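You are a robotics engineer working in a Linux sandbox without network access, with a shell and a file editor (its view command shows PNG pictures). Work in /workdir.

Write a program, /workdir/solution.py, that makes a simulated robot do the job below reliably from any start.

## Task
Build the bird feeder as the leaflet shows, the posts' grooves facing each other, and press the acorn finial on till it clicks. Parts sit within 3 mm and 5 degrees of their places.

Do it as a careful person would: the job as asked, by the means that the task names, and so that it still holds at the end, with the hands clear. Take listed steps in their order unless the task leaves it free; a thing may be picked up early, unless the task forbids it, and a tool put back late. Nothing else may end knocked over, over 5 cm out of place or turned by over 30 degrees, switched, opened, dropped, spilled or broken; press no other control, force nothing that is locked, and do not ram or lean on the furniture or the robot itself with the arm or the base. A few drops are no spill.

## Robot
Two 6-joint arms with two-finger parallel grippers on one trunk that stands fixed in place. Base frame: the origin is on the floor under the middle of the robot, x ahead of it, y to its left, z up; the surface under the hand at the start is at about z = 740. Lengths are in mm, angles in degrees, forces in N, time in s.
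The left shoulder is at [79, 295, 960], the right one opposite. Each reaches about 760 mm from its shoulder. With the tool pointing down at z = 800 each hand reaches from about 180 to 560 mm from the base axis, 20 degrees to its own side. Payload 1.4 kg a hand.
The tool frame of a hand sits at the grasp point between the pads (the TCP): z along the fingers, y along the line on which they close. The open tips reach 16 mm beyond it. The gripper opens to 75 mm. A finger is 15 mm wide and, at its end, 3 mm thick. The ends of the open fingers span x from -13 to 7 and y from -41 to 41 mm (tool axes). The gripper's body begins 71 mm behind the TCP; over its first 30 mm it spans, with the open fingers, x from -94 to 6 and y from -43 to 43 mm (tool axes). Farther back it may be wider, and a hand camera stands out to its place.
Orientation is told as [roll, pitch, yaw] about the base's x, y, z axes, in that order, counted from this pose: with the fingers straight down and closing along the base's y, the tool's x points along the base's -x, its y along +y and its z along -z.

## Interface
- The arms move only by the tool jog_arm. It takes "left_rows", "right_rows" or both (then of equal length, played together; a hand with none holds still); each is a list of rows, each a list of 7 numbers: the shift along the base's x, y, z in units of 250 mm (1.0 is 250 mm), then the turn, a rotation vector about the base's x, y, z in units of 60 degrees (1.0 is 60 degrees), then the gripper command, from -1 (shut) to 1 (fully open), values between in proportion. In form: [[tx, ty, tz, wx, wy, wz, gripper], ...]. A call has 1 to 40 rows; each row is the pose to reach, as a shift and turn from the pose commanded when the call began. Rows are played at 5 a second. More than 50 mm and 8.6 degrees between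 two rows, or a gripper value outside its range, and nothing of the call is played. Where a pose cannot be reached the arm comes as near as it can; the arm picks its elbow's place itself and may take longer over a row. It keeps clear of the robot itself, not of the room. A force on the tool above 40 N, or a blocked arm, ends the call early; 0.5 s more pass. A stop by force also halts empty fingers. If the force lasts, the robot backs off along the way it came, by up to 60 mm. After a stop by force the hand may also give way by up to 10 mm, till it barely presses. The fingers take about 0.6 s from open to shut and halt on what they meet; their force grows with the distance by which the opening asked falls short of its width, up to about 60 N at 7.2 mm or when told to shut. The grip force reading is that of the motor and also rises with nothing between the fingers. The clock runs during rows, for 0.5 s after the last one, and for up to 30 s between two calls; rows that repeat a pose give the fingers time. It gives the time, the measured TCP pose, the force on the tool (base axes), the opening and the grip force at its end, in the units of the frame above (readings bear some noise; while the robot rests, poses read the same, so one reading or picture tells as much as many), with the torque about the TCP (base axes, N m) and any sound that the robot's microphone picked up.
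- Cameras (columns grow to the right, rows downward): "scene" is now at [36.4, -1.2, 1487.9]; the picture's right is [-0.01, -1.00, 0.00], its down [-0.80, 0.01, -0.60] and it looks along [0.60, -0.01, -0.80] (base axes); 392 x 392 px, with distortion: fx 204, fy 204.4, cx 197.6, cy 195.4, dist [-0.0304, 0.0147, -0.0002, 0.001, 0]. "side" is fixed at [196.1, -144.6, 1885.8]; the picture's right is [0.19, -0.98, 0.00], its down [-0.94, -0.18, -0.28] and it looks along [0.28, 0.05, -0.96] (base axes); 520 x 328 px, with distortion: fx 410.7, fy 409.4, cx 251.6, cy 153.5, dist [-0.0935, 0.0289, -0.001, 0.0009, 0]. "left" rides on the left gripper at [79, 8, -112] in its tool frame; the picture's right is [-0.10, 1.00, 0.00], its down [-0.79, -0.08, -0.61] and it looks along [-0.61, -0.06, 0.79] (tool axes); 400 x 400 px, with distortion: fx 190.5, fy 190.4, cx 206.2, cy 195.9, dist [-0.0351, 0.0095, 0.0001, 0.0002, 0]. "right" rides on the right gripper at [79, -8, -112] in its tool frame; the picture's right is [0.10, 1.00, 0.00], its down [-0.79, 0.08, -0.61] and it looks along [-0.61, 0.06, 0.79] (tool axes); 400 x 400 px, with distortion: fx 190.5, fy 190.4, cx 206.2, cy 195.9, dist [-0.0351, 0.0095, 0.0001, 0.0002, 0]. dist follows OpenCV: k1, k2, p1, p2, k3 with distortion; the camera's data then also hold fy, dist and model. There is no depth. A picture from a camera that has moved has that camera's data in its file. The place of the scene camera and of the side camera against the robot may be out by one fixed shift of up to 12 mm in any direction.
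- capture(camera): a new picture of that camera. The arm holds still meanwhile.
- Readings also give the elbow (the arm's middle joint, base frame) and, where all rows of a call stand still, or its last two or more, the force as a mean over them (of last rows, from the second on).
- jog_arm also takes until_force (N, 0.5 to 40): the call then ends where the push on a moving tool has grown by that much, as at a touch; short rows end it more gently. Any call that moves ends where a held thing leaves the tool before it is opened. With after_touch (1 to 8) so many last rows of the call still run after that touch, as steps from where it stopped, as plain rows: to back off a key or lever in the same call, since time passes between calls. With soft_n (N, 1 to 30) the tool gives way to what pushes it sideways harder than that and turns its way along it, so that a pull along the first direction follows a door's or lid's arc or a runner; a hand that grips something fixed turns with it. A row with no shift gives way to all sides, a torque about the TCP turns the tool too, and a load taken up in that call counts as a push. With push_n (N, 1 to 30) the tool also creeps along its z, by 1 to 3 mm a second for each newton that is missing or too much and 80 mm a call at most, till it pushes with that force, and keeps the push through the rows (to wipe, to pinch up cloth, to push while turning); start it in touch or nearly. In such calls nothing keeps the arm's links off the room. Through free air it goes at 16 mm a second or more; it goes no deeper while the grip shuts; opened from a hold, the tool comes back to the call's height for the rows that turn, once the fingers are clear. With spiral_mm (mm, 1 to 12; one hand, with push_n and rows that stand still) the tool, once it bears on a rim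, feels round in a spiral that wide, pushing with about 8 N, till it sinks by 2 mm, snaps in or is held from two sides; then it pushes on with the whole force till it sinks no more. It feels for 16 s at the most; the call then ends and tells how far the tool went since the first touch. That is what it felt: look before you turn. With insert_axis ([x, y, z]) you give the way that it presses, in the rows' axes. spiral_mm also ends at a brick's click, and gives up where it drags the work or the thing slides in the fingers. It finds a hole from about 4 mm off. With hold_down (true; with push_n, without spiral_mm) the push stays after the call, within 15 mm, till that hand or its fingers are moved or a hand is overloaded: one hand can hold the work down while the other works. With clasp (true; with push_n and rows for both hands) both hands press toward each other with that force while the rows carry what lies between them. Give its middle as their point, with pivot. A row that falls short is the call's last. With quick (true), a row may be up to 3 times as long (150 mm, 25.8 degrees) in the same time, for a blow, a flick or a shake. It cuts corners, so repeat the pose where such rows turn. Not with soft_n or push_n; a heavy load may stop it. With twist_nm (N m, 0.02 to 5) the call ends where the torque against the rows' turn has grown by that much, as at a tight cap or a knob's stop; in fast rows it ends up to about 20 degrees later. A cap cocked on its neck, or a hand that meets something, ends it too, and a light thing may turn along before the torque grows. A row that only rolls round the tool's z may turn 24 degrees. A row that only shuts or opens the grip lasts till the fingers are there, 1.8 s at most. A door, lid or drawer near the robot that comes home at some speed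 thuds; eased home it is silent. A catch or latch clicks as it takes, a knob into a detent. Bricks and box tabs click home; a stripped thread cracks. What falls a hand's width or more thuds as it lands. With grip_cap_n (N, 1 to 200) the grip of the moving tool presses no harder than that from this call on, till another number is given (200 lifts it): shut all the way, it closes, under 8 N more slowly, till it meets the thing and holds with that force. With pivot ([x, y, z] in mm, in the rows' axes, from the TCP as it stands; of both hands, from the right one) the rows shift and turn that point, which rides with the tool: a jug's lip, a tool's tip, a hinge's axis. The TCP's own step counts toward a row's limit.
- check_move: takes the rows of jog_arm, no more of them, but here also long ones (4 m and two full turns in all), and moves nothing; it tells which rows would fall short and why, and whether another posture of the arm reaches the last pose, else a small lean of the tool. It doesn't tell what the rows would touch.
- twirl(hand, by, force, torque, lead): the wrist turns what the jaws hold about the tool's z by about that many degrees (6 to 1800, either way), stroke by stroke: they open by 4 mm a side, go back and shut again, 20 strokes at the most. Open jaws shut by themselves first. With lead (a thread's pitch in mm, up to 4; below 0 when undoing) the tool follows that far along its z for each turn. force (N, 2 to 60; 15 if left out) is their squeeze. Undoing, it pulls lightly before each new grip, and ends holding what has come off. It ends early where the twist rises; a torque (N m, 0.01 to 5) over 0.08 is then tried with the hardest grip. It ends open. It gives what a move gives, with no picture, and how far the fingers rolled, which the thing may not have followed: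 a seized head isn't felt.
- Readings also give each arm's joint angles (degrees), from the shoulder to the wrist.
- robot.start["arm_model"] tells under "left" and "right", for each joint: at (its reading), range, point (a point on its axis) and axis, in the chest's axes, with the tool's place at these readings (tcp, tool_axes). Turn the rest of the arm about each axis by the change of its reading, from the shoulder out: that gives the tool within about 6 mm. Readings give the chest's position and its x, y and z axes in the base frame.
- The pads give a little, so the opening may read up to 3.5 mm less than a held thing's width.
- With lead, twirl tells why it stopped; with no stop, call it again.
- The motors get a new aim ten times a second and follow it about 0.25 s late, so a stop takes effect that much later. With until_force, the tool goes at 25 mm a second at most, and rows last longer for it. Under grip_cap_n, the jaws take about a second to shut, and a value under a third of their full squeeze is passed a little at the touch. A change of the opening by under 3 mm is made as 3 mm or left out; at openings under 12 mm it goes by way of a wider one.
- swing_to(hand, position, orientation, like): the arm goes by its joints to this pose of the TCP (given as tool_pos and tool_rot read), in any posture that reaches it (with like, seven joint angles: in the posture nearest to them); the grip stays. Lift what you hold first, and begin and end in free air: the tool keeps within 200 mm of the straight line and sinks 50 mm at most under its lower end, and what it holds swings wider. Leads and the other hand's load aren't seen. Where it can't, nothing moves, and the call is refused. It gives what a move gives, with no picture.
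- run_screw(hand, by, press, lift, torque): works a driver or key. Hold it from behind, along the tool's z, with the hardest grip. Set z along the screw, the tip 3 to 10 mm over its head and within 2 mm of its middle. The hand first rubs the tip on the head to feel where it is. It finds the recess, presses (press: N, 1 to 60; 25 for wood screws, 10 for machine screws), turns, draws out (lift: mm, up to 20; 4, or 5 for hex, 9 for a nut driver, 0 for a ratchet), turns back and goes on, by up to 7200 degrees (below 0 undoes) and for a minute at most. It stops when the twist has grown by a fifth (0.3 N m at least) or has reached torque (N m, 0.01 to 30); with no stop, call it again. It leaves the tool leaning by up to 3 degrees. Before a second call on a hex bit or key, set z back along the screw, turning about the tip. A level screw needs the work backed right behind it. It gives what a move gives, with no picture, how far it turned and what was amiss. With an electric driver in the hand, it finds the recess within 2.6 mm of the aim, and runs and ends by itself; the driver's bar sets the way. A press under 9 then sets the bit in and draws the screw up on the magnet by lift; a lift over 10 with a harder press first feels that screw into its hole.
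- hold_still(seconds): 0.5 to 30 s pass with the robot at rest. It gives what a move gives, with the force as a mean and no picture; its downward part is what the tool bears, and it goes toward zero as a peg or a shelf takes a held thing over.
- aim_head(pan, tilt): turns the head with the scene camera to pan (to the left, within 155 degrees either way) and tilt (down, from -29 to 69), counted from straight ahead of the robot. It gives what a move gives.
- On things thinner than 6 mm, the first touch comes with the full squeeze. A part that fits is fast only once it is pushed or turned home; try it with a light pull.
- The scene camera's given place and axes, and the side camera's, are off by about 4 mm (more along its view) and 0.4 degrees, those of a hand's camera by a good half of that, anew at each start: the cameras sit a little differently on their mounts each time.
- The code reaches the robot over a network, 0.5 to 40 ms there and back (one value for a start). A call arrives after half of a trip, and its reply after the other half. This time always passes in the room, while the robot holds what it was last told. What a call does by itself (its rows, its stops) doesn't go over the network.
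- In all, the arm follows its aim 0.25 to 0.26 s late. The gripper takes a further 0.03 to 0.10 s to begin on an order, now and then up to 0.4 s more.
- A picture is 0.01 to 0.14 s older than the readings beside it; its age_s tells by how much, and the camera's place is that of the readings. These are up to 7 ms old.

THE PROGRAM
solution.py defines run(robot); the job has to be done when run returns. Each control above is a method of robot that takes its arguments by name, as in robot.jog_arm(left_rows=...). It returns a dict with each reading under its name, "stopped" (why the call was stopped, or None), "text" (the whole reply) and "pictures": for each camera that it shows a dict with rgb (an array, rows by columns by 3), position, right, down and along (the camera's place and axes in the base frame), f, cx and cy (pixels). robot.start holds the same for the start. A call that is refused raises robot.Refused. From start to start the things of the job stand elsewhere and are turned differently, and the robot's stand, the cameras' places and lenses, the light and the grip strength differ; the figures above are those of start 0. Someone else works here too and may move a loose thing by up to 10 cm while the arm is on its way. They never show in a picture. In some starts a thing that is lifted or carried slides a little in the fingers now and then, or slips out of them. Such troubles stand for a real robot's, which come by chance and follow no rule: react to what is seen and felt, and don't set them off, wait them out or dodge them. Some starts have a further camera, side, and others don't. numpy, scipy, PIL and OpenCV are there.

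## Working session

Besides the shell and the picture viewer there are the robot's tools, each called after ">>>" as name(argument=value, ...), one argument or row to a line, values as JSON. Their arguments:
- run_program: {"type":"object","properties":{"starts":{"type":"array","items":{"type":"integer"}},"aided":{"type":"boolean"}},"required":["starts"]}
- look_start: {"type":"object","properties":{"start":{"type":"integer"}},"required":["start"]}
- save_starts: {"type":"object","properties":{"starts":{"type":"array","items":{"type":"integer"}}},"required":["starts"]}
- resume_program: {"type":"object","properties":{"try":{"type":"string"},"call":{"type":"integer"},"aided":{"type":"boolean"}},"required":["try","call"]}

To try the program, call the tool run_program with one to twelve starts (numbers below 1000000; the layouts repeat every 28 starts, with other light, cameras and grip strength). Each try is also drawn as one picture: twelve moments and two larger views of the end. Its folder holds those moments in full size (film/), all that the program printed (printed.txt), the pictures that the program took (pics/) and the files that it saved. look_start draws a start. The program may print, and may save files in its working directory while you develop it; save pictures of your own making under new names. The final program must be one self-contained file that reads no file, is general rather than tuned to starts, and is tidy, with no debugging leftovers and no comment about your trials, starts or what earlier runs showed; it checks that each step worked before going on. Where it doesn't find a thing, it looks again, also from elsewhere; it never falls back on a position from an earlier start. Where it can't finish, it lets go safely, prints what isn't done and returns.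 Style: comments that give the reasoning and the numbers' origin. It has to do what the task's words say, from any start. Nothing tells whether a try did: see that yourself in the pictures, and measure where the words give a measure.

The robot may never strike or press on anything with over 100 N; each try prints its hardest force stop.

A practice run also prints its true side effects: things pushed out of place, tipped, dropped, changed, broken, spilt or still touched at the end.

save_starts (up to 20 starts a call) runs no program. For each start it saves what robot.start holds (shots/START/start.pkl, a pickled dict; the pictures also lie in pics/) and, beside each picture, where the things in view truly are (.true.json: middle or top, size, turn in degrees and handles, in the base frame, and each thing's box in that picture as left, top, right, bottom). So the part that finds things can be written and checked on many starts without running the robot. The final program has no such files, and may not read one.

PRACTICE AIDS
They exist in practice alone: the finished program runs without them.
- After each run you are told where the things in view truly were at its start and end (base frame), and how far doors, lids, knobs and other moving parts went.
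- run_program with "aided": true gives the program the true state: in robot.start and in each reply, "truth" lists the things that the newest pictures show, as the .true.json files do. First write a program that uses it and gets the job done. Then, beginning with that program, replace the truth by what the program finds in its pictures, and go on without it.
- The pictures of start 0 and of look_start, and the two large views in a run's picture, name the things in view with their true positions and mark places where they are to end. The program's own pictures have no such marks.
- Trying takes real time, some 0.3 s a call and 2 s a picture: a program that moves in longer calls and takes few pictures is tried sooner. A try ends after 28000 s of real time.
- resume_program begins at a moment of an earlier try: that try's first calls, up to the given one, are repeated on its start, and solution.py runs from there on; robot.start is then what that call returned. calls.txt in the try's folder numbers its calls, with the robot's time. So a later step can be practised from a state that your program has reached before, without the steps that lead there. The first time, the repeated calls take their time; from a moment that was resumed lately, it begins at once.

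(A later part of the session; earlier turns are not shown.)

```bash
cd /workdir && cat src/60_scene.py; cat dbg.py; cat t_plan.py
```

```text
# ---------------------------------------------------------------------------
# The scene: all things, and how pictures find and follow them.
# ---------------------------------------------------------------------------

ON_TABLE = np.array([1.0, 1.0, 0.0, 0.0, 0.0, 1.0])
# Symmetry about z in degrees (0: round).
SYMMETRY = {"base": 90, "frame": 90, "roof": 90, "post": 360, "wall": 180, "pane": 180,
            "cone": 0, "cupola": 0, "acorn": 0, "post rack": 180, "panel rack": 360}
# How far a part can shift and lean in a hole or slot, about its foot.
PLAY = {"post": (0.3, 0.3, 0.1, 0.5, 0.5, 0.8), "wall": (0.8, 0.4, 0.1, 1.5, 0.2, 0.5),
        "pane": (0.8, 0.4, 0.1, 1.5, 0.2, 0.5), "cone": (0.4, 0.4, 0.2, 0.3, 0.3, 0.0),
        "frame": (0.5, 0.5, 0.2, 0.2, 0.2, 0.5), "roof": (0.6, 0.6, 0.3, 0.3, 0.3, 0.8),
        "cupola": (0.4, 0.4, 0.3, 0.6, 0.6, 0.0), "acorn": (0.3, 0.3, 0.5, 1.0, 1.0, 0.0)}
# The middle of the part of a hand's picture that the fingers leave free, in the tool's axes.
SIGHT_LINE = np.array([-0.26, 0.0, 0.966])
LYING_ACORN = shift(z=11.5) @ turn("y", -88) @ shift(z=-18)


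def attitudes(kind):
    """The ways in which a thing stands on the table at the start."""
    if kind == "leaflet":
        return [turn("z", yaw) for yaw in range(-40, 41, 10)]
    if kind == "acorn":
        return [turn("z", yaw) @ LYING_ACORN for yaw in range(0, 360, 20)]
    return [turn("z", -yaw) for yaw in range(0, SYMMETRY[kind] or 1, 10)]


class View:
    """A picture with the camera that took it. It is good until that camera moves."""

    def __init__(self, picture, camera):
        self.picture, self.camera = picture, camera
        self.seen = {}


class Scene:
    def __init__(self, robot):
        self.robot, self.filter, self.rng = robot, Filter(), np.random.default_rng(0)
        self.left, self.right = self.arms = Arm(self, "left", 1), Arm(self, "right", -1)
        self.head, self.head_grey = Node(self.filter, None, np.eye(4), np.zeros(6)), None
        kinds = ["leaflet", "base", "panel rack", "post rack", "roof", "frame", "cupola", "cone", "acorn"]
        self.loose = [Thing(self.filter, kind) for kind in kinds]
        (self.leaflet, self.base, self.panel_rack, self.post_rack,
         self.roof, self.frame, self.cupola, self.cone, self.acorn) = self.loose
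        self.posts = [Thing(self.filter, "post") for _ in RACK_SLOTS]
        self.panels = [Thing(self.filter, kind) for kind in PANELS]
        self.post_holes = [Seat(self.post_rack, shift(x, 0, 10), TENON) for x in RACK_SLOTS]
        slots = [Seat(self.panel_rack, shift(x, 0, 8) @ turn("z", 90), 20.0) for x in RACK_SLOTS]
        for part, seat in zip(self.posts + self.panels, self.post_holes + slots):
            part.seat = seat
            part.put(seat.parent, seat.local, PLAY[part.kind])
        self.things = self.loose + self.posts + self.panels
        self.clicked = False

    def take(self, reply):
        self.clicked |= any(sound in str(reply.get("heard")) for sound in ("snap", "click"))
        for arm in self.arms:
            arm.note(read_pose(reply, arm.name))
            arm.gap, arm.force = reply[arm.name + "_finger_gap"], np.array(reply[arm.name + "_ft_force"])

    def riders(self, thing):
        return [other for other in self.things if other.rides_on(thing)]

    def obstacles(self, arm=None, without=(), extra=()):
        """All that this arm has to keep clear of; without an arm, all but the arms."""
        members, balls = self.arms[arm is self.left].body() if arm else ([], [])
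        members += [(thing.shape, thing.pose) for thing in self.things
                    if thing.found and thing not in without and not (arm and thing is arm.load)]
        return Cluster([*members, *extra], balls)

    def blockers(self, camera, without, absent=None):
        """What may hide something from a camera: shapes, each with a swell in mm, and balls."""
        bodies = [(thing.shape, thing.pose, 0.3) for thing in self.things if thing.found and thing not in without]
        balls = []
        for arm in self.arms:
            members, links = arm.body()
            if arm is absent:
                continue
            if camera is arm.camera:
                bodies += [(shape, pose, 1.5) for shape, pose in members if shape is not HAND_CAMERA]
            else:
                bodies += [(shape, pose, 3.0) for shape, pose in members]
                balls += list(links)
        return bodies, balls

    def look(self, arm=None):
        """A new picture from a hand, or from the head."""
        name = arm.name if arm else "scene"
        shot = self.robot.capture(camera=name)["pictures"][name]
        if arm:
            picture = Picture(shot, arm.grey)
            arm.grey = picture.grey
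            return View(picture, arm.camera)
        picture = Picture(shot, self.head_grey)
        if self.head_grey is None or np.abs(difference(picture.reported, self.head_reported)).max() > 0.5:
            self.head.put(None, picture.reported, [8.0, 8.0, 9.0, 0.5, 0.5, 0.5])
        self.head_grey, self.head_reported = picture.grey, picture.reported
        return View(picture, self.head)

    def sight(self, view, thing, slack=None, frame=None, pose=None, riders=()):
        """Fit a thing's edges. Slack widens the doubt along a frame's axes; pose replaces the estimate."""
        pose = thing.pose if pose is None else pose
        pivot = shift(*carry(pose, thing.shape.centre))
        slopes = thing.slopes_against(view.camera, pivot)
        spread = self.filter.spread(slopes)
        if slack is not None:
            root = np.linalg.solve(twists(pivot), twists(pivot if frame is None else frame)) * slack
            spread = spread + root @ root.T
        group = [thing, *riders]
        members = [(member.shape, pose @ inverse(thing.pose) @ member.pose) for member in group]
        sighting = Sighting(view.picture, view.camera.pose, members, *self.blockers(view.camera, group),
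                            pivot[:3, 3], spread, self.rng)
        sighting.slopes, sighting.pose = slopes, nudge(sighting.step, pivot[:3, 3]) @ pose
        return sighting

    def believe(self, view, thing, sighting):
        self.filter.learn(sighting.slopes, sighting.information, sighting.evidence)
        view.seen[thing] = sighting
        if thing.kind == "post" and not thing.fitted and view.camera is not self.head:
            self.note_grooves(view, thing)

    def size_in(self, view, thing):
        """Radius in px of a thing that is at least partly in the picture, else 0."""
        local = carry(inverse(view.camera.pose) @ thing.pose, thing.shape.corners)
        share = (view.picture.contains(view.picture.project(local)) & (local[:, 2] > 20)).mean()
        return math.sqrt(share) * thing.shape.radius * view.picture.focal[0] / np.linalg.norm(local.mean(0))

    def study(self, view, but=()):
        """Learn from the things that are where they should be, the large ones first, as they fix the camera."""
        sizes = {thing: self.size_in(view, thing) for thing in self.things
                 if thing.found and thing not in (self.leaflet, *but, *view.seen)}
        for thing in sorted(sizes, key=lambda thing: -sizes[thing] / (1 + 2 * (thing.parent is not None))):
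            if sizes[thing] > 9:
                sighting = self.sight(view, thing)
                if sighting.good:
                    self.believe(view, thing, sighting)
        if self.panel_rack in view.seen and all(panel.parent is self.panel_rack for panel in self.panels):
            self.note_tints(view)

    def taken(self, view, without):
        """The pixels that belong to other things and to the arms."""
        taken, to_camera = np.zeros(view.picture.size[::-1], np.float32), inverse(view.camera.pose)
        bodies, balls = self.blockers(view.camera, without)
        hulls = [carry(pose, hull) for shape, pose, _ in bodies if shape.colour != "glass" for hull in shape.hulls]
        hulls += [ball[:3] + np.vstack([square(ball[3], -ball[3]), square(ball[3], ball[3])]) for ball in balls]
        for hull in hulls:
            local = carry(to_camera, hull)
            if local[:, 2].min() > 20:
                cv2.fillConvexPoly(taken, cv2.convexHull(view.picture.project(local).round().astype(np.int32)), 1)
        return taken

    def find(self, view, thing, ways=None, centre=None, reach=None, level=TABLE):
        """Search a picture for a thing on the table, everywhere or within reach of a centre."""
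        riders = self.riders(thing)
        members = [(member.shape, inverse(thing.pose) @ member.pose) for member in (thing, *riders)]
        pitch = 70 if view.camera is self.head else 45
        if centre is None:
            places = itertools.product(range(170, 1050, pitch), range(-700, 701, pitch), [level])
        else:
            steps = pitch * np.arange(-(reach // pitch) - 1, reach // pitch + 2)
            places = [(centre[0] + x, centre[1] + y, level) for x in steps for y in steps
                      if math.hypot(x, y) < reach + pitch * 0.6]
        search = Search(view.picture, view.camera.pose, members, pitch, self.taken(view, (thing, *riders)))
        ranked = search.ranked(places, ways or attitudes(thing.kind))
        slack = ON_TABLE * (6, 6, 0, 0, 0, 8) * (2 if view.camera is self.head else 1)
        tried, best = [], (0.3, None, None)
        for score, pose in ranked:
            if score < max(0.2, 0.7 * ranked[0][0]) or len(tried) == 6:
                break
            if any(np.linalg.norm(difference(pose, other) / (15, 15, 15, 25, 25, 25)) < 1 for other in tried):
                continue
            tried.append(pose)
            was = thing.parent, thing.local
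            thing.parent, thing.local = None, pose
            sighting = self.sight(view, thing, slack, riders=riders)
            thing.parent, thing.local = was
            merit = score * (0.3 + sighting.edge_share) * (0.3 + sighting.colour_share)
            if merit > best[0] and sighting.edge_share > 0.45:
                best = merit, pose, sighting
        thing.merit, pose, sighting = best
        if sighting is None:
            return False
        thing.put(None, pose, slack + (0, 0, 0.1, 0.05, 0.05, 0), shift(*carry(pose, thing.shape.centre)))
        self.believe(view, thing, sighting)
        if view.camera is self.head:
            thing.loosen(ON_TABLE * (2, 2, 0, 0, 0, 60 / thing.shape.radius), shift(*thing.middle))
        for member in (thing, *riders):
            member.found, view.seen[member] = True, sighting
        return True

    def sample(self, view, thing, image, points):
        """An image's values at points of a thing; nan where they are hidden."""
        points, eye = carry(thing.pose, points), view.camera.pose
        bodies, balls = self.blockers(view.camera, [thing])
        local = carry(inverse(eye), points)
        pixels = view.picture.project(local)
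        shown = (unhidden(eye[:3, 3], points, bodies + [(thing.shape, thing.pose, -0.35)], balls)
                 & view.picture.contains(pixels) & (local[:, 2] > 20))
        return np.where(shown, Picture.read(image, pixels[None])[0], np.nan)

    def note_grooves(self, view, post):
        """Add to the evidence for a groove in the post's +x, +y, -x and -y faces.

        A groove is darker than its flanks by 0.5 or more in log light, wood grain by 0.2 at most.
        """
        top = TENON + POST_BODY
        shade = np.log(view.picture.light.mean(2) + 0.004)
        to_camera = inverse(view.camera.pose) @ post.pose
        for k, middle in itertools.product(range(4), (np.linspace((12, 0, 30), (12, 0, top - 5), 10),
                                                      np.linspace((8.5, 0, top), (11, 0, top), 3))):
            lines = [carry(turn("z", 90 * k), middle + (0, y, 0)) for y in (-7.3, -1, 1, 7.3)]
            left, near, far, right = (self.sample(view, post, shade, line) for line in lines)
            dark = np.minimum(left, right) - np.minimum(near, far)
            one, other = (view.picture.project(carry(to_camera, line)) for line in lines[::3])
            along = one[-1] - one[0]
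            width = np.abs((other - one) @ (along[1], -along[0])) / np.linalg.norm(along) * 5.2 / 14.6
            post.grooves[k] += np.nansum((np.clip(dark, 0, 0.7) - 0.35) * np.clip(width - 1.2, 0, 2))
        pairs = post.grooves + np.roll(post.grooves, -1)
        k = int(pairs.argmax())
        if k:
            post.rename_axes(turn("z", 90 * k))
            post.grooves = np.roll(post.grooves, -k)

    def note_tints(self, view):
        """Tell the walls from the panes, which take 0.15 or more of log red out of what lies behind them."""
        for panel in self.panels:
            eye = carry(inverse(panel.pose), view.camera.pose[:3, 3])
            if abs(eye[1]) > 0.15 * np.linalg.norm(eye):
                points = [(x, math.copysign(2, eye[1]), z) for x in (-28, 0, 28) for z in (45, 65, 85)]
                red = self.sample(view, panel, view.picture.chroma[..., 0], points)
                panel.tints += list(red[np.isfinite(red)])
        self.panels.sort(key=lambda panel: -np.median(panel.tints or 0.04))
        for panel, kind in zip(self.panels, PANELS):
            panel.kind = kind

    def confirm(self, view, thing, slack, frame=None):
        """Is the thing, with what stands on it, within slack of its place? None if too little of it would show."""
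        riders = self.riders(thing)
        tight = self.sight(view, thing, riders=riders)
        wide = tight if tight.edge_share > 0.85 else self.sight(view, thing, np.array(slack, float), frame, riders=riders)
        if wide.good and (not tight.good or wide.score > 1.12 * tight.score + 6):
            thing.loosen(slack, frame)
            self.believe(view, thing, wide)
        elif not tight.good:
            return False if tight.expected > 70 else None
        elif not riders:
            self.believe(view, thing, tight)
        return True

    def vantage(self, arm, point, distance, probes, unlike=(), hidden=(), margin=35.0):
        """Readings at which a hand's camera sees the probe points, from a direction unlike those given."""
        choices = []
        for azimuth, tilt, far in itertools.product(range(-180, 180, 20), range(-15, 80, 15), (1.0, 1.25, 1.6)):
            pose = turn("z", azimuth) @ turn("y", -tilt) @ TOOL_DOWN
            pose[:3, 3] = point - pose[:3, :3] @ (arm.mount[:3, 3] + far * distance * SIGHT_LINE)
            read = arm.solve(pose, 6)
            if read is not None:
                way = pose[:3, :3] @ SIGHT_LINE
                cost = (np.abs(read - arm.read).max() / 150 + 1.5 * (far - 1) + abs(tilt - 30) / 100
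                        + sum(3 * (way @ other) ** 2 for other in unlike))
                choices.append((cost, len(choices), read, pose))
        moving, obstacles = arm.laden(), self.obstacles(arm)
        bodies, balls = self.blockers(arm.camera, hidden, arm)
        best = math.inf, None
        for cost, _, read, pose in sorted(choices):
            if cost > best[0]:
                break
            cost += 4 * (1 - unhidden(carry(pose, arm.mount[:3, 3]), probes, bodies, balls).mean())
            if cost < best[0] and arm.clearance(read, moving, obstacles, margin) >= margin:
                best = cost, read
        return best[1]


# ===== practice harness (never in the final program) =====
import pickle, time, sys, traceback
np.set_printoptions(precision=1, suppress=True, linewidth=200)
LOG = []
class Tap:
    def __init__(s, robot):
        s.robot, s.start, s.Refused, s.calls, s.t, s.npic, s.last = robot, robot.start, robot.Refused, 0, 0.0, 0, robot.start
    def __getattr__(s, name):
        if name.startswith('__') or name == 'robot': raise AttributeError(name)
        def call(**k):
            r = getattr(s.robot, name)(**k); s.calls += 1; s.npic += name == 'capture'
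            if 't' in r: s.t = r['t']; s.last = r
            LOG.append((name, k, r))
            notes = [x for x in r['text'].split('\n') if any(w in x.lower() for w in ('sound', 'click', 'thud', 'reach', 'slid', 'left the', 'heard', 'spiral'))]
            if r.get('stopped') or notes: say('   !!', r.get('stopped'), notes)
            return r
        return call
    def __getstate__(s): return {}
TAP = None
OUT = open('log.txt', 'w')
def say(*a): print('%4d %6.1f' % (TAP.calls, TAP.t), *a, file=OUT, flush=True)
def wrap(cls, name, before=None, after=None):
    f = getattr(cls, name)
    def g(*a, **k):
        if before: before(*a, **k)
        r = f(*a, **k)
        if after: after(r, *a, **k)
        return r
    setattr(cls, name, g)
CTX = {}
def rel():
    if 'seat' not in CTX: return ''
    arm, part, grip, seat = CTX['seat']
    d = difference(inverse(seat.pose) @ part.pose, np.eye(4))
    return 'rel %s %s F %s gap %.1f' % (d[:3], d[3:], arm.force, arm.gap)
wrap(Arm, 'line', after=lambda r, arm, pose, *a, **k: say('  line', arm.name[0], 'miss', arm.miss(pose, (0, 0, 0))[:3], rel(), '' if r else 'STOPPED'))
wrap(Arm, 'travel', after=lambda r, arm, goal: say(' travel', arm.name[0], arm.pose[:3, 3], 'q', arm.read, 'err', goal - arm.read))
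wrap(Arm, 'set_opening', after=lambda r, arm, o, **k: say('  grip', o, 'gap', arm.gap, rel()))
SHOTS = []; MOVES = []
def _shot(view, sc):
    pts = []
    for t in sc.things:
        if t.found and sc.size_in(view, t) > 9:
            o = Outline(view.picture, view.camera.pose, [(t.shape, t.pose)], *sc.blockers(view.camera, [t]), spacing=4)
            if o.length: pts.append((o.pixels.astype(np.float32), t in view.seen))
    return pts
def _study(r, sc, view, *a, **k):
    say('  pic %d' % view.n, ' '.join('%s:%d/%.2f/%.0f' % (t.kind[:5], s.length, s.edge_share, s.surprise) for t, s in view.seen.items() if s.length > 150 or t.parent is not None and isinstance(t.parent, Node) and not isinstance(t.parent, Thing)), rel())
    SHOTS[view.n][2] = _shot(view, sc)
    for arm in sc.arms:
        if view.camera is arm.camera: MOVES.append(dict(n=view.n, side=arm.side, motors=arm.chain.motors, read=arm.read, camera=arm.camera.pose, slop=arm.tool.local, mount=arm.camera.local, load=arm.load and arm.load.kind, seen={t.kind: s.length for t, s in view.seen.items()}, doubt=arm.camera.doubt(sc.base, arm.pose), base=sc.base.pose))
wrap(Scene, 'study', after=_study)
def _look(view, sc, arm=None):
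    view.n = len(SHOTS); SHOTS.append([TAP.calls, list(LOG[-1][2]['pictures'].items())[0], []])
wrap(Scene, 'look', after=_look)
LAST = []
wrap(Scene, 'sight', after=lambda r, *a, **k: LAST.append(r))
def _confirm(r, sc, view, thing, *a, **k):
    s = view.seen.get(thing) or LAST[-1]; LAST.clear()
    d = ''
    if 'seat' in CTX and thing is CTX['seat'][1]: d = 'doubt %s' % thing.doubt(CTX['seat'][3].parent, shift(*thing.pose[:3, 3])).round(1).tolist()
    say('  confirm', thing.kind, r, '%d/%.2f/%.2f/%.0f' % (s.length, s.edge_share, s.colour_share, s.surprise) if s else '', rel() if d else '', d)
    SHOTS[view.n][2] = _shot(view, sc)
wrap(Scene, 'confirm', after=_confirm)
wrap(Node, 'loosen', before=lambda n, sp, fr=None: sys._getframe(2).f_code.co_name == 'confirm' and say('  SHIFTED', n.kind))
wrap(Scene, 'find', after=lambda r, sc, view, t, *a, **k: (say('  find', t.kind, r, '%.2f' % t.merit, t.middle, '%.0f' % heading(t.pose)), SHOTS[view.n].__setitem__(2, _shot(view, sc))))
wrap(Worker, 'pick', before=lambda w, arm, part, grip, *a, **k: say('PICK', part.kind, arm.name, 'tilt %.0f' % angle_between(grip.pose[:3, 2], -UP), part.middle))
wrap(Worker, 'seat', before=lambda w, arm, seat: (CTX.__setitem__('seat', (arm, arm.load, arm.grip, seat)), say('SEAT', arm.load.kind, seat.pose[:3, 3])), after=lambda *a, **k: (say('SEATED', rel()), CTX.clear()))
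wrap(Fitting, 'stroke', after=lambda r, f, legs, corner=(0, 0): say('  stroke', r, 'corner', carry(inverse(f.seat.pose) @ f.part.pose, (*corner, 0)) - (*corner, f.seat.depth), rel()))
wrap(Fitting, 'enter', after=lambda r, f, aside: say(' ENTER', f.part.kind, r, aside))
wrap(Fitting, 'lower', after=lambda r, f: say(' LOWER', f.part.kind, r))
wrap(Worker, 'second_look', before=lambda *a: say(' SECOND LOOK'))
wrap(Worker, 'relocate', before=lambda w, t: say('RELOCATE', t.kind))
_print = print
def print(*a, **k):
    if a[0] == 'again:':
        say('TROUBLE', a[1]); CTX.clear(); pickle.dump((TAP.calls, JOB[0]), open('tr_%d.pkl' % TAP.calls, 'wb')); a = (TAP.calls, a[1])
    _print(*a, **k)
JOB = []
wrap(Job, 'persist', before=lambda w, *a: JOB.__setitem__(slice(None), [w]))
wrap(Worker, 'drag', before=lambda w, arm, t, g, s: say('DRAG', arm.name, t.pose[:3, 3], '%.0f' % heading(t.pose), '->', s.pose[:3, 3], '%.0f' % heading(s.pose)), after=lambda r, w, arm, t, g, s: say('DRAGGED', t.pose[:3, 3], '%.0f' % heading(t.pose)))
wrap(Worker, 'press', before=lambda w, p: say('PRESS'), after=lambda r, w, p: say('PRESSED', w.scene.clicked))
wrap(Fitting, 'sweep', before=lambda *a: say('  sweep'))
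wrap(Worker, 'survey', after=lambda r, w: say('TINTS', [(p.kind, len(p.tints), round(float(np.median(p.tints or 9)), 2), p.middle[:2].round()) for p in w.scene.panels]))
wrap(Fitting, 'touch', before=lambda *a: say('  touch'))
wrap(Job, 'fit_next', after=lambda r, w: checkpoint(w, '%02d' % sum(t.fitted for t in w.scene.things)))
wrap(Worker, 'survey', after=lambda r, w: checkpoint(w, '00'))
import types
_m = types.ModuleType('solmod'); sys.modules['solmod'] = _m
for _k, _v in list(globals().items()):
    if isinstance(_v, type) and _v.__module__ == __name__: _v.__module__ = 'solmod'; setattr(_m, _k, _v)
def checkpoint(obj, name):
    pickle.dump((TAP.calls, obj), open('ck_%s.pkl' % name, 'wb')); say('CHECKPOINT', name)
    open('ck_%s.key' % name, 'w').write(_key(TAP.last))
def _key(r): return str([list(np.round(r[k], 0)) for k in ('left_tool_pos', 'right_tool_pos', 'left_tool_rot', 'right_tool_rot')])
def job_for(robot):
    import glob
    if robot.start['t'] < 1: return Job(robot)
    def far(f): return np.abs(np.array(eval(open(f).read(), {'np': np})) - np.array(eval(_key(robot.start), {'np': np}))).sum()
    f = min(sorted(glob.glob('/workdir/runs/*/ck_*.key'))[::-1], key=far); print('resumed', f, far(f))
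    w = restore(f[:-3] + 'pkl'); w.scene.take(robot.start); return w
def restore(path):
    calls, w = pickle.load(open(path, 'rb')); TAP.calls = calls
    w.robot = w.scene.robot = TAP
    for a in w.scene.arms: a.robot = TAP
    return w
def run(robot):
    global TAP
    TAP = Tap(robot); t0 = time.time(); c0 = time.process_time()
    try: practice(TAP)
    except Exception: traceback.print_exc(file=OUT); print(traceback.format_exc()[-400:])
    finally:
        print('calls', TAP.calls, 'pics', TAP.npic, 'sim %.0f real %.0f cpu %.0f' % (TAP.t, time.time() - t0, time.process_time() - c0)); OUT.flush()
        pickle.dump(MOVES, open('moves.pkl', 'wb'))
        pickle.dump(SHOTS, open('shots.pkl', 'wb'))
        pickle.dump([(n, k, {a: b for a, b in r.items() if a != 'pictures'}) for n, k, r in LOG], open('calls.pkl', 'wb'))
from t_scene import *
def truth_scene(i):
    st=pickle.load(open(f'shots/{i}/start.pkl','rb')); job=Job(Fake(st)); sc=job.scene; v=sc.look(); T=truth(i)
    sc.find(v,sc.leaflet)
    if not sc.leaflet.found: sc.leaflet.put(None,shift(880,0,740),np.zeros(6)); sc.leaflet.found=True
    for th in sc.loose[1:]:
        tr=[t for t in T if NAMES[t['name']]==th.kind]
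        if tr:
            t=tr[0]; c=t['centre']
            th.put(None,shift(c[0],c[1],740)@turn('z',t['yaw'])@(LYING_ACORN if th.kind=='acorn' else np.eye(4)),np.zeros(6))
        else:
            if not sc.find(v,th): print('no rack')
    for t in sc.things[1:]: t.found=True
    return job
def show(legs): return '+'.join('%s%d'%(a.name[0],angle_between(g.pose[:3,2],-UP)) if a else '-' for c,a,g,s in legs)
def one(i):
    job=truth_scene(i); sc=job.scene; t0=time.time(); out=[]
    def drag(arm,thing,grip,seat):
        d=difference(seat.pose,thing.pose); out.append('DRAG %s %d,%d,%d %.1f>%.1f'%(arm.name[0],d[0],d[1],d[5],job.strain(thing.pose),job.strain(seat.pose))); thing.put(None,seat.pose,np.zeros(6))
    def bring(part,goals):
        c,legs=job.journey(part,goals); out.append('FETCH '+part.kind[:3]+' '+show(legs)); part.put(None,legs[-1][3].pose,np.zeros(6))
    job.drag,job.bring=drag,bring
    for k in range(12):
        if k==1:
            job.ease_base()
            for p in (sc.acorn,sc.cupola,sc.frame): job.fetch(p)
        part,goals=job.next_part()
        c,legs=Planner(sc,part).journey(goals,job.stops(part))
        out.append('%s %s%s'%(part.kind[:2],show(legs),'!%.0f'%c if c>5*len(legs)+2 else ''))
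        seat=legs[-1][3] or goals[0]; part.put(seat.parent,seat.local,np.zeros(6)); part.seat=seat; part.fitted=True
    part,goals=job.next_part(); c,legs=Planner(sc,part).journey(goals,job.stops(part)); out.append('%s %.0f %s'%(part.kind[:2],c,show(legs)))
    return '%d %.0fs %s'%(i,time.time()-t0,'|'.join(out))
if __name__=='__main__':
    import multiprocessing as mp
    for r in mp.Pool().imap(one,[int(a) for a in sys.argv[1:]] or range(28)): print(r,flush=True)
```

```bash
cd /workdir && cat src/10_geometry.py src/40_estimate.py; cat prog.py; cat sm.sh lg.sh; ./build.sh dbg.py prog.py; tail -3 solution.py
```

```text
import copy
import functools
import itertools
import math

import cv2
import numpy as np
from scipy.spatial import ConvexHull

# ---------------------------------------------------------------------------
# Geometry. Poses are 4 x 4 matrices; lengths in mm, angles in degrees.
# ---------------------------------------------------------------------------

RAD = math.pi / 180
UP = np.array([0.0, 0.0, 1.0])
CORNERS = ((1, 1), (-1, 1), (-1, -1), (1, -1))


def shift(x=0.0, y=0.0, z=0.0):
    M = np.eye(4)
    M[:3, 3] = x, y, z
    return M


def turn(axis, angle):
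    i, j = {"x": (1, 2), "y": (2, 0), "z": (0, 1)}[axis]
    M = np.eye(4)
    M[i, i] = M[j, j] = math.cos(angle * RAD)
    M[j, i] = math.sin(angle * RAD)
    M[i, j] = -M[j, i]
    return M


def inverse(M):
    N = np.eye(4)
    N[:3, :3] = M[:3, :3].T
    N[:3, 3] = -M[:3, 3] @ M[:3, :3]
    return N


def carry(M, points):
    return np.asarray(points) @ M[:3, :3].T + M[:3, 3]


def nudge(step, pivot=(0.0, 0.0, 0.0)):
    """The pose change that turns by step[3:] about pivot and shifts by step[:3]."""
    M = np.eye(4)
    M[:3, :3] = cv2.Rodrigues(np.asarray(step[3:], float) * RAD)[0]
    M[:3, 3] = step[:3] + (pivot - M[:3, :3] @ pivot)
    return M


def rotation_vector(M):
    R = M[:3, :3]
    axis = np.array([R[2, 1] - R[1, 2], R[0, 2] - R[2, 0], R[1, 0] - R[0, 1]]) / 2
    sine, cosine = np.linalg.norm(axis), (np.trace(R) - 1) / 2
    if sine < 1e-6:
        return axis / RAD if cosine > 0 else cv2.Rodrigues(R.copy())[0].ravel() / RAD
    return axis / sine * math.atan2(sine, cosine) / RAD


def difference(A, B):
    """Shift and rotation vector, in the outer frame's axes, that take B to A."""
    return np.concatenate([A[:3, 3] - B[:3, 3], rotation_vector(A @ inverse(B))])


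def blend(A, B, share):
    return nudge(difference(B, A) * share, A[:3, 3]) @ A


def angle_between(u, v):
    return math.acos(np.clip(u @ v / np.linalg.norm(u) / np.linalg.norm(v), -1, 1)) / RAD


def heading(M):
    return math.atan2(M[1, 0], M[0, 0]) / RAD


def cross_matrix(v):
    return np.array([[0, -v[2], v[1]], [v[2], 0, -v[0]], [-v[1], v[0], 0]])


def twists(frame):
    """Twists about the world's origin for unit shifts along, and turns about, a frame's axes."""
    out = np.zeros((6, 6))
    out[:3, :3] = out[3:, 3:] = frame[:3, :3]
    out[:3, 3:] = cross_matrix(frame[:3, 3]) @ frame[:3, :3] * RAD
    return out


# ---------------------------------------------------------------------------
# Arm kinematics. Lengths and ranges are those of robot.start["arm_model"];
# signs are chosen so that one set of formulas serves both arms.
# ---------------------------------------------------------------------------

TOOL_DOWN = np.diag([-1.0, 1.0, -1.0, 1.0])
WRIST_TO_TCP = np.array([44.0, 0.0, 166.3])
UPPER_ARM, FOREARM, FOREARM_BEND, WRIST_LINK = 264.0, math.hypot(245, 60), math.atan2(60, 245), 74.0
# The elbow is straight at 13.8 degrees and is kept from it, as it would flip there.
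JOINT_LOW = np.array([-140.0, -88.0, 18.0, -88.0, -88.0, -118.0])
JOINT_HIGH = np.array([140.0, 118.0, 175.0, 88.0, 88.0, 118.0])


def from_roll_pitch_yaw(position, angles):
    return shift(*position) @ turn("z", angles[2]) @ turn("y", angles[1]) @ turn("x", angles[0]) @ TOOL_DOWN


def chain(side, q):
    """Points on the six joint axes, their directions, and the tool's pose."""
    waist = shift(60, 300 * side, 960) @ turn("z", q[0])
    upper = waist @ shift(20) @ turn("y", q[1])
    fore = upper @ shift(z=UPPER_ARM) @ turn("y", q[2] - 90)
    link = fore @ shift(245, 0, 60) @ turn("y", q[3] - 90)
    wrist = link @ shift(z=-WRIST_LINK) @ turn("x", q[4])
    tool = wrist @ turn("z", q[5]) @ TOOL_DOWN @ shift(*WRIST_TO_TCP)
    points = np.array([M[:3, 3] for M in (waist, upper, fore, link, wrist, wrist)])
    axes = np.array([UP, upper[:3, 1], fore[:3, 1], link[:3, 1], wrist[:3, 0], wrist[:3, 2]])
    return points, axes, tool


def jacobian(side, q, point):
    """Shift of a point that rides with the tool, and the tool's turn, per degree of each joint."""
    points, axes, _ = chain(side, q)
    return np.vstack([np.cross(axes, point - points).T * RAD, axes.T])


def joint_angles(side, tool):
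    """Closed-form inverse of chain(), elbow up; None beyond the arm's length."""
    x, y, z = tool[:3, 3] - tool[:3, :3] @ WRIST_TO_TCP - (60, 300 * side, 960)
    yaw = math.atan2(y, x) / RAD
    M = turn("z", -yaw) @ tool @ TOOL_DOWN
    pitch = math.atan2(M[0, 2], M[2, 2])
    out = math.hypot(x, y) - 20 + WRIST_LINK * math.sin(pitch)
    up = z + WRIST_LINK * math.cos(pitch)
    cosine = (out ** 2 + up ** 2 - UPPER_ARM ** 2 - FOREARM ** 2) / (2 * UPPER_ARM * FOREARM)
    if abs(cosine) > 1:
        return None
    bend = math.acos(cosine)
    shoulder = math.atan2(out, up) - math.atan2(FOREARM * math.sin(bend), UPPER_ARM + FOREARM * cosine)
    elbow = bend + FOREARM_BEND
    rest = (shoulder, elbow, pitch + math.pi - shoulder - elbow,
            math.asin(max(-1.0, min(1.0, -M[1, 2]))), math.atan2(M[1, 0], M[1, 1]))
    return np.array([yaw] + [a / RAD for a in rest])


def own_weight_torques(side, q):
    """Torques (N m) of the arm's weight about its joints; rough masses do, they only shape the sag."""
    points, axes, tool = chain(side, q)
    masses = ((1.5, (points[1] + points[2]) / 2), (1.0, (points[2] + points[3]) / 2),
              (0.45, (points[3] + points[4]) / 2), (1.2, carry(tool, (-40, 0, -105))))
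    torques = np.zeros(6)
    for link, (mass, centre) in zip((2, 3, 4, 6), masses):
        lever = centre - points[:link]
        torques[:link] += mass * 0.00981 * (lever[:, 0] * axes[:link, 1] - lever[:, 1] * axes[:link, 0])
    return torques


def joint_room(q):
    """Degrees from the nearest joint limit."""
    return min((q - JOINT_LOW).min(), (JOINT_HIGH - q).min())




# ---------------------------------------------------------------------------
# The estimate: one Kalman filter over the errors of arms, cameras and parts.
# Only relative poses matter, and it keeps track of how well each is known.
# ---------------------------------------------------------------------------

STATES = 200
FREE = 1e4  # a spread that says nothing
# Degrees by which a link trails its motor; the arm's weight takes up the play of the other joints.
BACKLASH = np.array([0.13, 0.0, 0.0, 0.0, 0.06, 0.03])


class Filter:
    def __init__(self):
        self.covariance = np.zeros((STATES, STATES))
        self.nodes, self.used = [], 0

    def enrol(self, node, spread):
        slot = slice(self.used, self.used + len(spread))
        self.covariance[slot, slot] = np.diag(np.square(spread))
        self.nodes.append(node)
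        self.used = slot.stop
        return slot

    def spread(self, slopes):
        return slopes @ self.covariance @ slopes.T

    def learn(self, slopes, information, evidence):
        cross = self.covariance @ slopes.T
        gain = cross @ np.linalg.inv(np.eye(len(slopes)) + information @ slopes @ cross)
        self.covariance -= gain @ information @ cross.T
        self.covariance = (self.covariance + self.covariance.T) / 2
        change = gain @ evidence
        for node in self.nodes:
            node.absorb(change[node.slot])

    def redefine(self, slot, slopes):
        """Make these states the given combination of the present ones."""
        self.covariance[slot] = slopes @ self.covariance
        self.covariance[:, slot] = self.covariance @ slopes.T


class Node:
    """A pose that rides on a parent (None: the table). Its error is a nudge in its own axes."""

    def __init__(self, filter_, parent, local, spread):
        self.filter, self.parent, self.local = filter_, parent, local
        self.slot = filter_.enrol(self, spread)

    @property
    def pose(self):
        return self.local if self.parent is None else self.parent.pose @ self.local

    def absorb(self, change):
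        self.local = self.local @ nudge(change)

    def slopes(self):
        """The node's twist per unit of each state."""
        slopes = np.zeros((6, STATES)) if self.parent is None else self.parent.slopes()
        slopes[:, self.slot] = twists(self.pose)
        return slopes

    def slopes_against(self, other, frame):
        """The nudge of this node against the other, in a frame's axes and about its origin."""
        return np.linalg.solve(twists(frame), self.slopes() - (0 if other is None else other.slopes()))

    def doubt(self, other, frame):
        return np.sqrt(np.diag(self.filter.spread(self.slopes_against(other, frame))))

    def rides_on(self, other):
        return self.parent is other or (isinstance(self.parent, Node) and self.parent.rides_on(other))

    def hang_on(self, parent):
        """From now on move with this parent; nothing that is known gets lost."""
        pose = self.pose
        self.filter.redefine(self.slot, self.slopes_against(parent, pose))
        self.parent, self.local = parent, pose if parent is None else inverse(parent.pose) @ pose

    def put(self, parent, local, spread, frame=None):
        """Forget what was known, and start anew from this pose."""
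        self.filter.redefine(self.slot, np.zeros((6, STATES)))
        self.parent, self.local = parent, local
        self.loosen(spread, frame)

    def loosen(self, spread, frame=None):
        """The node may have moved on its parent by so much along and about a frame's axes."""
        root = np.linalg.solve(twists(self.pose), twists(self.pose if frame is None else frame)) * spread
        self.filter.covariance[self.slot, self.slot] += root @ root.T

    def pin(self, other, pose, spread, frame):
        """Contact with the other tells that the node is at this pose, to within spread along the frame's axes."""
        move = inverse(frame) @ pose @ inverse(self.pose) @ frame
        information = np.diag(1 / np.square(spread))
        self.filter.learn(self.slopes_against(other, frame), information, information @ difference(move, np.eye(4)))


class Chain:
    """The true pose of a hand from its joint readings.

    Fits to pictures show that the readings are out by an offset per joint (about 1 degree in
    the arm and 2 in the wrist), by a sag in step with each joint's load, and by one fixed shift.
    """

    def __init__(self, filter_, side, read):
        self.side, self.bias, self.read = side, np.zeros(15), read
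        self.slot = filter_.enrol(self, [1.2, 1.2, 1.2, 2.5, 2.5, 2.5] + [0.0, 0.1, 0.1, 0.3, 0.3, 0.3] + [12.0] * 3)
        self.set(read)

    def set(self, motors):
        self.motors, self.read = motors, np.clip(self.read, motors - BACKLASH, motors + BACKLASH)
        self.torques = own_weight_torques(self.side, motors)
        self.absorb(0)

    def absorb(self, change):
        self.bias = self.bias + change
        self.true = self.read + self.bias[:6] + self.bias[6:12] * self.torques
        self.pose = shift(*self.bias[12:]) @ chain(self.side, self.true)[2]

    def slopes(self):
        joints = jacobian(self.side, self.true, -self.bias[12:])
        slopes = np.zeros((6, STATES))
        slopes[:, self.slot] = np.hstack([joints, joints * self.torques, np.eye(6)[:, :3]])
        return slopes


class Thing(Node):
    def __init__(self, filter_, kind):
        super().__init__(filter_, None, np.eye(4), np.zeros(6))
        self.kind, self.found, self.fitted, self.seat = kind, False, False, None
        self.grooves, self.tints = np.zeros(4), []

    def rename_axes(self, rotation):
        """The thing stands as it stood, but its axes turn out to be these."""
        self.local = self.local @ rotation
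        self.filter.redefine(self.slot, twists(rotation).T @ np.eye(STATES)[self.slot])

    @property
    def root(self):
        return self.parent.root if isinstance(self.parent, Thing) else self

    @property
    def shape(self):
        return SHAPES[self.kind]

    @property
    def middle(self):
        return carry(self.pose, self.shape.centre)
def practice(robot):
    job_for(robot).build()
#!/bin/bash
# sm.sh RUNPREFIX : one line per part
for r in /workdir/runs/$1*; do echo "== $r"; grep -E "PICK|ENTER|LOWER|SEATED|TROUBLE|Trouble|Error|SECOND|RELOC|TINTS|DRAG|PRESS|!!|CHECKP" $r/log.txt | awk '{c=$1; $1=""; $2=""; 
 if ($3=="PICK") printf "\n%s %s %s%s", c, $4, substr($5,1,1), $7; else if ($3=="ENTER") printf " %s", ($5=="True"?"+":"-"); else if ($3=="LOWER") printf " %s", ($5=="True"?"home":"NOTHOME"); else if ($3=="SECOND") printf " 2nd"; else if ($3=="CHECKPOINT") printf " ck%s", c; else if ($3=="SEATED") {s=$0; sub(/ F .*/,"",s); sub(/ *SEATED rel/,"",s); gsub(/ +/," ",s); printf "%s", s} else printf "\n    %s%s", c, substr($0,1,200)}'; echo; done
#!/bin/bash
awk -v a=$2 -v b=$3 '$1>=a && $1<=b' /workdir/runs/$1*/log.txt | sed -E 's/ +/ /g; s/\[ /[/g' | cut -c1-${4:-210}
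        pickle.dump([(n, k, {a: b for a, b in r.items() if a != 'pictures'}) for n, k, r in LOG], open('calls.pkl', 'wb'))
def practice(robot):
    job_for(robot).build()
```

>>> run_program(
  starts=[1,6,8,9,14,15],
)

```text
start 1: the program ran to its end; ended at 745 s after 325 calls; force stops 0; side effects: none; picture: runs/021_start1/film.png
truly, at the start (base frame, mm): feeder base middle [420.0, -60.0, 758.0], turned -1.0 degrees; seed cone middle [570.0, 86.0, 758.0], turned -31.0 degrees; grooved post middle [475.0, 438.0, 813.0], turned -76.0 degrees; grooved post middle [490.0, 380.0, 813.0], turned -76.0 degrees; grooved post middle [504.0, 322.0, 813.0], turned -76.0 degrees; grooved post middle [519.0, 264.0, 813.0], turned -76.0 degrees; port wall middle [356.0, 350.0, 797.0], turned -4.0 degrees; window pane middle [348.0, 230.0, 797.0], turned -4.0 degrees; port wall middle [352.0, 290.0, 797.0], turned -4.0 degrees; window pane middle [343.0, 170.0, 797.0], turned -4.0 degrees; top frame middle [400.0, -289.0, 746.0], turned 5.0 degrees; feeder roof middle [678.0, -262.0, 787.0], turned 72.0 degrees; round cupola roof middle [613.0, -87.0, 749.0], turned 11.0 degrees; acorn finial middle [620.0, 3.0, 752.0], turned -60.0 degrees; panel rack middle [350.0, 260.0, 754.0], turned -94.0 degrees; post rack middle [497.0, 351.0, 753.0], turned -76.0 degrees
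truly, at the end (base frame, mm): feeder base middle [421.0, -60.0, 758.0], turned -1.0 degrees; seed cone middle [421.0, -60.0, 782.0], turned -53.0 degrees; grooved post middle [372.0, -9.0, 811.0], turned -91.0 degrees; grooved post middle [370.0, -109.0, 811.0], turned -1.0 degrees; grooved post middle [472.0, -11.0, 811.0], turned 179.0 degrees; grooved post middle [470.0, -111.0, 811.0], turned 87.0 degrees; port wall middle [472.0, -62.0, 813.0], turned -91.0 degrees; window pane middle [422.0, -10.0, 813.0], turned -1.0 degrees; port wall middle [371.0, -60.0, 813.0], turned -91.0 degrees; window pane middle [419.0, -110.0, 813.0], turned -1.0 degrees; top frame middle [420.0, -61.0, 870.0], turned -1.0 degrees; feeder roof middle [421.0, -60.0, 915.0], turned 89.0 degrees; round cupola roof middle [422.0, -60.0, 943.0], turned -15.0 degrees; acorn finial middle [541.0, -59.0, 752.0], turned -115.0 degrees; panel rack middle [350.0, 260.0, 754.0], turned -94.0 degrees; post rack middle [497.0, 351.0, 753.0], turned -76.0 degrees
284 the acorn is not where it was
325 the acorn is not to be found
325 no hand can bring the acorn to its place
325 no hand can bring the acorn to its place
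325 no hand can bring the acorn to its place
325 no hand can bring the acorn to its place
325 no hand can bring the acorn to its place
   ~~~~~~~~~~~~^^^^^^^^^^^^^^^^^^^^^^^^^
  File "solution.py", line 2241, in g
    r = f(*a, **k)
  File "solution.py", line 2125, in persist
    raise trouble
  File "solution.py", line 2121, in persist
    return step(*arguments)
  File "solution.py", line 2152, in bring
    raise Trouble(f"no hand can bring the {part.kind} to its place")
solmod.Trouble: no hand can bring the acorn to its place

calls 325 pics 95 sim 745 real 1035 cpu 83

start 6: the program ran to its end; ended at 684 s after 333 calls; force stops 0; side effects: none; picture: runs/021_start6/film.png
truly, at the start (base frame, mm): feeder base middle [345.0, -49.0, 758.0], turned 93.0 degrees; seed cone middle [448.0, -204.0, 758.0], turned 166.0 degrees; grooved post middle [612.0, 251.0, 813.0], turned -96.0 degrees; grooved post middle [606.0, 192.0, 813.0], turned -96.0 degrees; grooved post middle [599.0, 132.0, 813.0], turned -96.0 degrees; grooved post middle [593.0, 73.0, 813.0], turned -96.0 degrees; port wall middle [421.0, 299.0, 797.0], turned -26.0 degrees; window pane middle [368.0, 191.0, 797.0], turned -26.0 degrees; port wall middle [394.0, 245.0, 797.0], turned -26.0 degrees; window pane middle [342.0, 137.0, 797.0], turned -26.0 degrees; top frame middle [357.0, -432.0, 746.0], turned 73.0 degrees; feeder roof middle [545.0, -372.0, 787.0], turned 171.0 degrees; round cupola roof middle [328.0, -282.0, 749.0], turned -79.0 degrees; acorn finial middle [526.0, -240.0, 752.0], turned -66.0 degrees; panel rack middle [381.0, 218.0, 754.0], turned -116.0 degrees; post rack middle [603.0, 162.0, 753.0], turned -96.0 degrees
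truly, at the end (base frame, mm): feeder base middle [345.0, -49.0, 758.0], turned 93.0 degrees; seed cone middle [345.0, -50.0, 782.0], turned -167.0 degrees; grooved post middle [293.0, -1.0, 811.0], turned -86.0 degrees; grooved post middle [297.0, -102.0, 811.0], turned 1.0 degrees; grooved post middle [393.0, 3.0, 811.0], turned -177.0 degrees; grooved post middle [397.0, -97.0, 811.0], turned 92.0 degrees; port wall middle [347.0, -100.0, 813.0], turned 2.0 degrees; window pane middle [396.0, -48.0, 813.0], turned -87.0 degrees; port wall middle [342.0, 1.0, 813.0], turned 2.0 degrees; window pane middle [295.0, -52.0, 813.0], turned -87.0 degrees; top frame middle [344.0, -50.0, 870.0], turned 93.0 degrees; feeder roof middle [344.0, -51.0, 915.0], turned -177.0 degrees; round cupola roof middle [343.0, -50.0, 943.0], turned -154.0 degrees; acorn finial middle [344.0, -51.0, 970.0], turned -71.0 degrees; panel rack middle [381.0, 218.0, 754.0], turned -116.0 degrees
calls 333 pics 93 sim 684 real 1003 cpu 46

start 8: the program ran to its end; ended at 785 s after 391 calls; force stops 0; side effects: none; picture: runs/021_start8/film.png
truly, at the start (base frame, mm): feeder base middle [513.0, -50.0, 758.0], turned 105.0 degrees; seed cone middle [335.0, -71.0, 758.0], turned -100.0 degrees; grooved post middle [635.0, 320.0, 813.0], turned -111.0 degrees; grooved post middle [613.0, 265.0, 813.0], turned -111.0 degrees; grooved post middle [591.0, 209.0, 813.0], turned -111.0 degrees; grooved post middle [569.0, 153.0, 813.0], turned -111.0 degrees; port wall middle [376.0, 294.0, 797.0], turned -1.0 degrees; window pane middle [374.0, 174.0, 797.0], turned -1.0 degrees; port wall middle [375.0, 234.0, 797.0], turned -1.0 degrees; window pane middle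 [373.0, 114.0, 797.0], turned -1.0 degrees; top frame middle [435.0, -374.0, 746.0], turned 178.0 degrees; feeder roof middle [735.0, -408.0, 787.0], turned 33.0 degrees; round cupola roof middle [335.0, -222.0, 749.0], turned -47.0 degrees; acorn finial middle [562.0, -284.0, 752.0], turned -170.0 degrees; panel rack middle [374.0, 204.0, 754.0], turned -91.0 degrees; post rack middle [602.0, 237.0, 753.0], turned -111.0 degrees
truly, at the end (base frame, mm): feeder base middle [495.0, -52.0, 758.0], turned 117.0 degrees; seed cone middle [495.0, -52.0, 782.0], turned -106.0 degrees; grooved post middle [427.0, -30.0, 811.0], turned -63.0 degrees; grooved post middle [517.0, 16.0, 811.0], turned -153.0 degrees; grooved post middle [473.0, -119.0, 811.0], turned 27.0 degrees; grooved post middle [562.0, -73.0, 811.0], turned 117.0 degrees; port wall middle [472.0, -7.0, 813.0], turned 27.0 degrees; window pane middle [450.0, -74.0, 813.0], turned -63.0 degrees; port wall middle [517.0, -97.0, 813.0], turned 27.0 degrees; window pane middle [539.0, -28.0, 813.0], turned -63.0 degrees; top frame middle [494.0, -51.0, 870.0], turned -153.0 degrees; feeder roof middle [494.0, -51.0, 915.0], turned 27.0 degrees; round cupola roof middle [494.0, -51.0, 943.0], turned -69.0 degrees; acorn finial middle [494.0, -51.0, 970.0], turned -127.0 degrees; panel rack middle [374.0, 204.0, 754.0], turned -91.0 degrees
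328 the cupola is not where it was
calls 391 pics 109 sim 785 real 1201 cpu 56

start 9: the program ran to its end; ended at 752 s after 360 calls; force stops 0; side effects: none; picture: runs/021_start9/film.png
truly, at the start (base frame, mm): feeder base middle [402.0, -53.0, 758.0], turned -88.0 degrees; seed cone middle [567.0, -18.0, 758.0], turned -105.0 degrees; grooved post middle [581.0, 261.0, 813.0], turned -81.0 degrees; grooved post middle [590.0, 202.0, 813.0], turned -81.0 degrees; grooved post middle [599.0, 143.0, 813.0], turned -81.0 degrees; grooved post middle [608.0, 84.0, 813.0], turned -81.0 degrees; port wall middle [354.0, 278.0, 797.0], turned 21.0 degrees; window pane middle [397.0, 166.0, 797.0], turned 21.0 degrees; port wall middle [376.0, 222.0, 797.0], turned 21.0 degrees; window pane middle [419.0, 110.0, 797.0], turned 21.0 degrees; top frame middle [354.0, -439.0, 746.0], turned -118.0 degrees; feeder roof middle [561.0, -367.0, 787.0], turned 170.0 degrees; round cupola roof middle [515.0, -199.0, 749.0], turned 162.0 degrees; acorn finial middle [330.0, -211.0, 752.0], turned -142.0 degrees; panel rack middle [386.0, 194.0, 754.0], turned -69.0 degrees; post rack middle [594.0, 172.0, 753.0], turned -81.0 degrees
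truly, at the end (base frame, mm): feeder base middle [401.0, -53.0, 758.0], turned -88.0 degrees; seed cone middle [402.0, -52.0, 782.0], turned -103.0 degrees; grooved post middle [450.0, -1.0, 811.0], turned -178.0 degrees; grooved post middle [453.0, -101.0, 811.0], turned 92.0 degrees; grooved post middle [353.0, -105.0, 811.0], turned 2.0 degrees; grooved post middle [350.0, -4.0, 811.0], turned -88.0 degrees; port wall middle [401.0, -3.0, 813.0], turned 1.0 degrees; window pane middle [352.0, -53.0, 813.0], turned -88.0 degrees; port wall middle [404.0, -103.0, 813.0], turned 2.0 degrees; window pane middle [451.0, -50.0, 813.0], turned 92.0 degrees; top frame middle [402.0, -53.0, 870.0], turned -88.0 degrees; feeder roof middle [401.0, -53.0, 915.0], turned -178.0 degrees; round cupola roof middle [401.0, -53.0, 943.0], turned -154.0 degrees; acorn finial middle [401.0, -53.0, 970.0], turned -128.0 degrees
154 the base is not where it was
calls 360 pics 102 sim 752 real 1146 cpu 56

start 14: the program ran to its end; ended at 791 s after 385 calls; force stops 0; side effects: none; picture: runs/021_start14/film.png
truly, at the start (base frame, mm): feeder base middle [492.0, -34.0, 758.0], turned 76.0 degrees; seed cone middle [657.0, -33.0, 758.0], turned 69.0 degrees; grooved post middle [537.0, 362.0, 813.0], turned -90.0 degrees; grooved post middle [538.0, 302.0, 813.0], turned -90.0 degrees; grooved post middle [538.0, 242.0, 813.0], turned -90.0 degrees; grooved post middle [538.0, 182.0, 813.0], turned -90.0 degrees; port wall middle [401.0, 303.0, 797.0], turned -2.0 degrees; window pane middle [398.0, 183.0, 797.0], turned -2.0 degrees; port wall middle [399.0, 243.0, 797.0], turned -2.0 degrees; window pane middle [396.0, 124.0, 797.0], turned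 -2.0 degrees; top frame middle [429.0, -253.0, 746.0], turned -87.0 degrees; feeder roof middle [571.0, -462.0, 787.0], turned 64.0 degrees; round cupola roof middle [321.0, -76.0, 749.0], turned 26.0 degrees; acorn finial middle [582.0, -202.0, 752.0], turned -58.0 degrees; panel rack middle [398.0, 213.0, 754.0], turned -92.0 degrees; post rack middle [538.0, 272.0, 753.0], turned -90.0 degrees
truly, at the end (base frame, mm): feeder base middle [498.0, -33.0, 758.0], turned 117.0 degrees; seed cone middle [499.0, -33.0, 782.0], turned 104.0 degrees; grooved post middle [430.0, -11.0, 811.0], turned -63.0 degrees; grooved post middle [520.0, 34.0, 811.0], turned -154.0 degrees; grooved post middle [476.0, -100.0, 811.0], turned 25.0 degrees; grooved post middle [565.0, -55.0, 811.0], turned 118.0 degrees; port wall middle [476.0, 12.0, 813.0], turned 26.0 degrees; window pane middle [454.0, -55.0, 813.0], turned -63.0 degrees; port wall middle [521.0, -77.0, 813.0], turned 27.0 degrees; window pane middle [542.0, -11.0, 813.0], turned -63.0 degrees; top frame middle [498.0, -34.0, 870.0], turned -63.0 degrees; feeder roof middle [499.0, -34.0, 915.0], turned 117.0 degrees; round cupola roof middle [498.0, -35.0, 943.0], turned -46.0 degrees; acorn finial middle [499.0, -34.0, 970.0], turned -168.0 degrees; panel rack middle [398.0, 213.0, 754.0], turned -92.0 degrees
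calls 385 pics 109 sim 791 real 1201 cpu 59

start 15: the program ran to its end; ended at 834 s after 408 calls; force stops 0; side effects: none; picture: runs/021_start15/film.png
truly, at the start (base frame, mm): feeder base middle [598.0, 14.0, 758.0], turned 129.0 degrees; seed cone middle [378.0, 50.0, 758.0], turned 154.0 degrees; grooved post middle [527.0, 373.0, 813.0], turned -83.0 degrees; grooved post middle [535.0, 314.0, 813.0], turned -83.0 degrees; grooved post middle [542.0, 254.0, 813.0], turned -83.0 degrees; grooved post middle [549.0, 194.0, 813.0], turned -83.0 degrees; port wall middle [422.0, 431.0, 797.0], turned -4.0 degrees; window pane middle [414.0, 311.0, 797.0], turned -4.0 degrees; port wall middle [418.0, 371.0, 797.0], turned -4.0 degrees; window pane middle [410.0, 251.0, 797.0], turned -4.0 degrees; top frame middle [423.0, -381.0, 746.0], turned 92.0 degrees; feeder roof middle [595.0, -370.0, 787.0], turned 177.0 degrees; round cupola roof middle [514.0, -198.0, 749.0], turned -165.0 degrees; acorn finial middle [596.0, -243.0, 752.0], turned 108.0 degrees; panel rack middle [416.0, 341.0, 754.0], turned -94.0 degrees
truly, at the end (base frame, mm): feeder base middle [528.0, -7.0, 758.0], turned 117.0 degrees; seed cone middle [528.0, -6.0, 782.0], turned 113.0 degrees; grooved post middle [461.0, 16.0, 811.0], turned -63.0 degrees; grooved post middle [551.0, 61.0, 811.0], turned -153.0 degrees; grooved post middle [506.0, -74.0, 811.0], turned 27.0 degrees; grooved post middle [596.0, -28.0, 811.0], turned 117.0 degrees; port wall middle [551.0, -51.0, 813.0], turned 27.0 degrees; window pane middle [573.0, 17.0, 813.0], turned -63.0 degrees; port wall middle [506.0, 38.0, 813.0], turned 26.0 degrees; window pane middle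 [483.0, -29.0, 813.0], turned -64.0 degrees; top frame middle [528.0, -6.0, 870.0], turned 117.0 degrees; feeder roof middle [527.0, -6.0, 915.0], turned -154.0 degrees; round cupola roof middle [528.0, -7.0, 943.0], turned -161.0 degrees; acorn finial middle [527.0, -6.0, 970.0], turned -136.0 degrees; panel rack middle [416.0, 341.0, 754.0], turned -94.0 degrees
322 the base is not where it was
calls 408 pics 112 sim 834 real 1272 cpu 60
```

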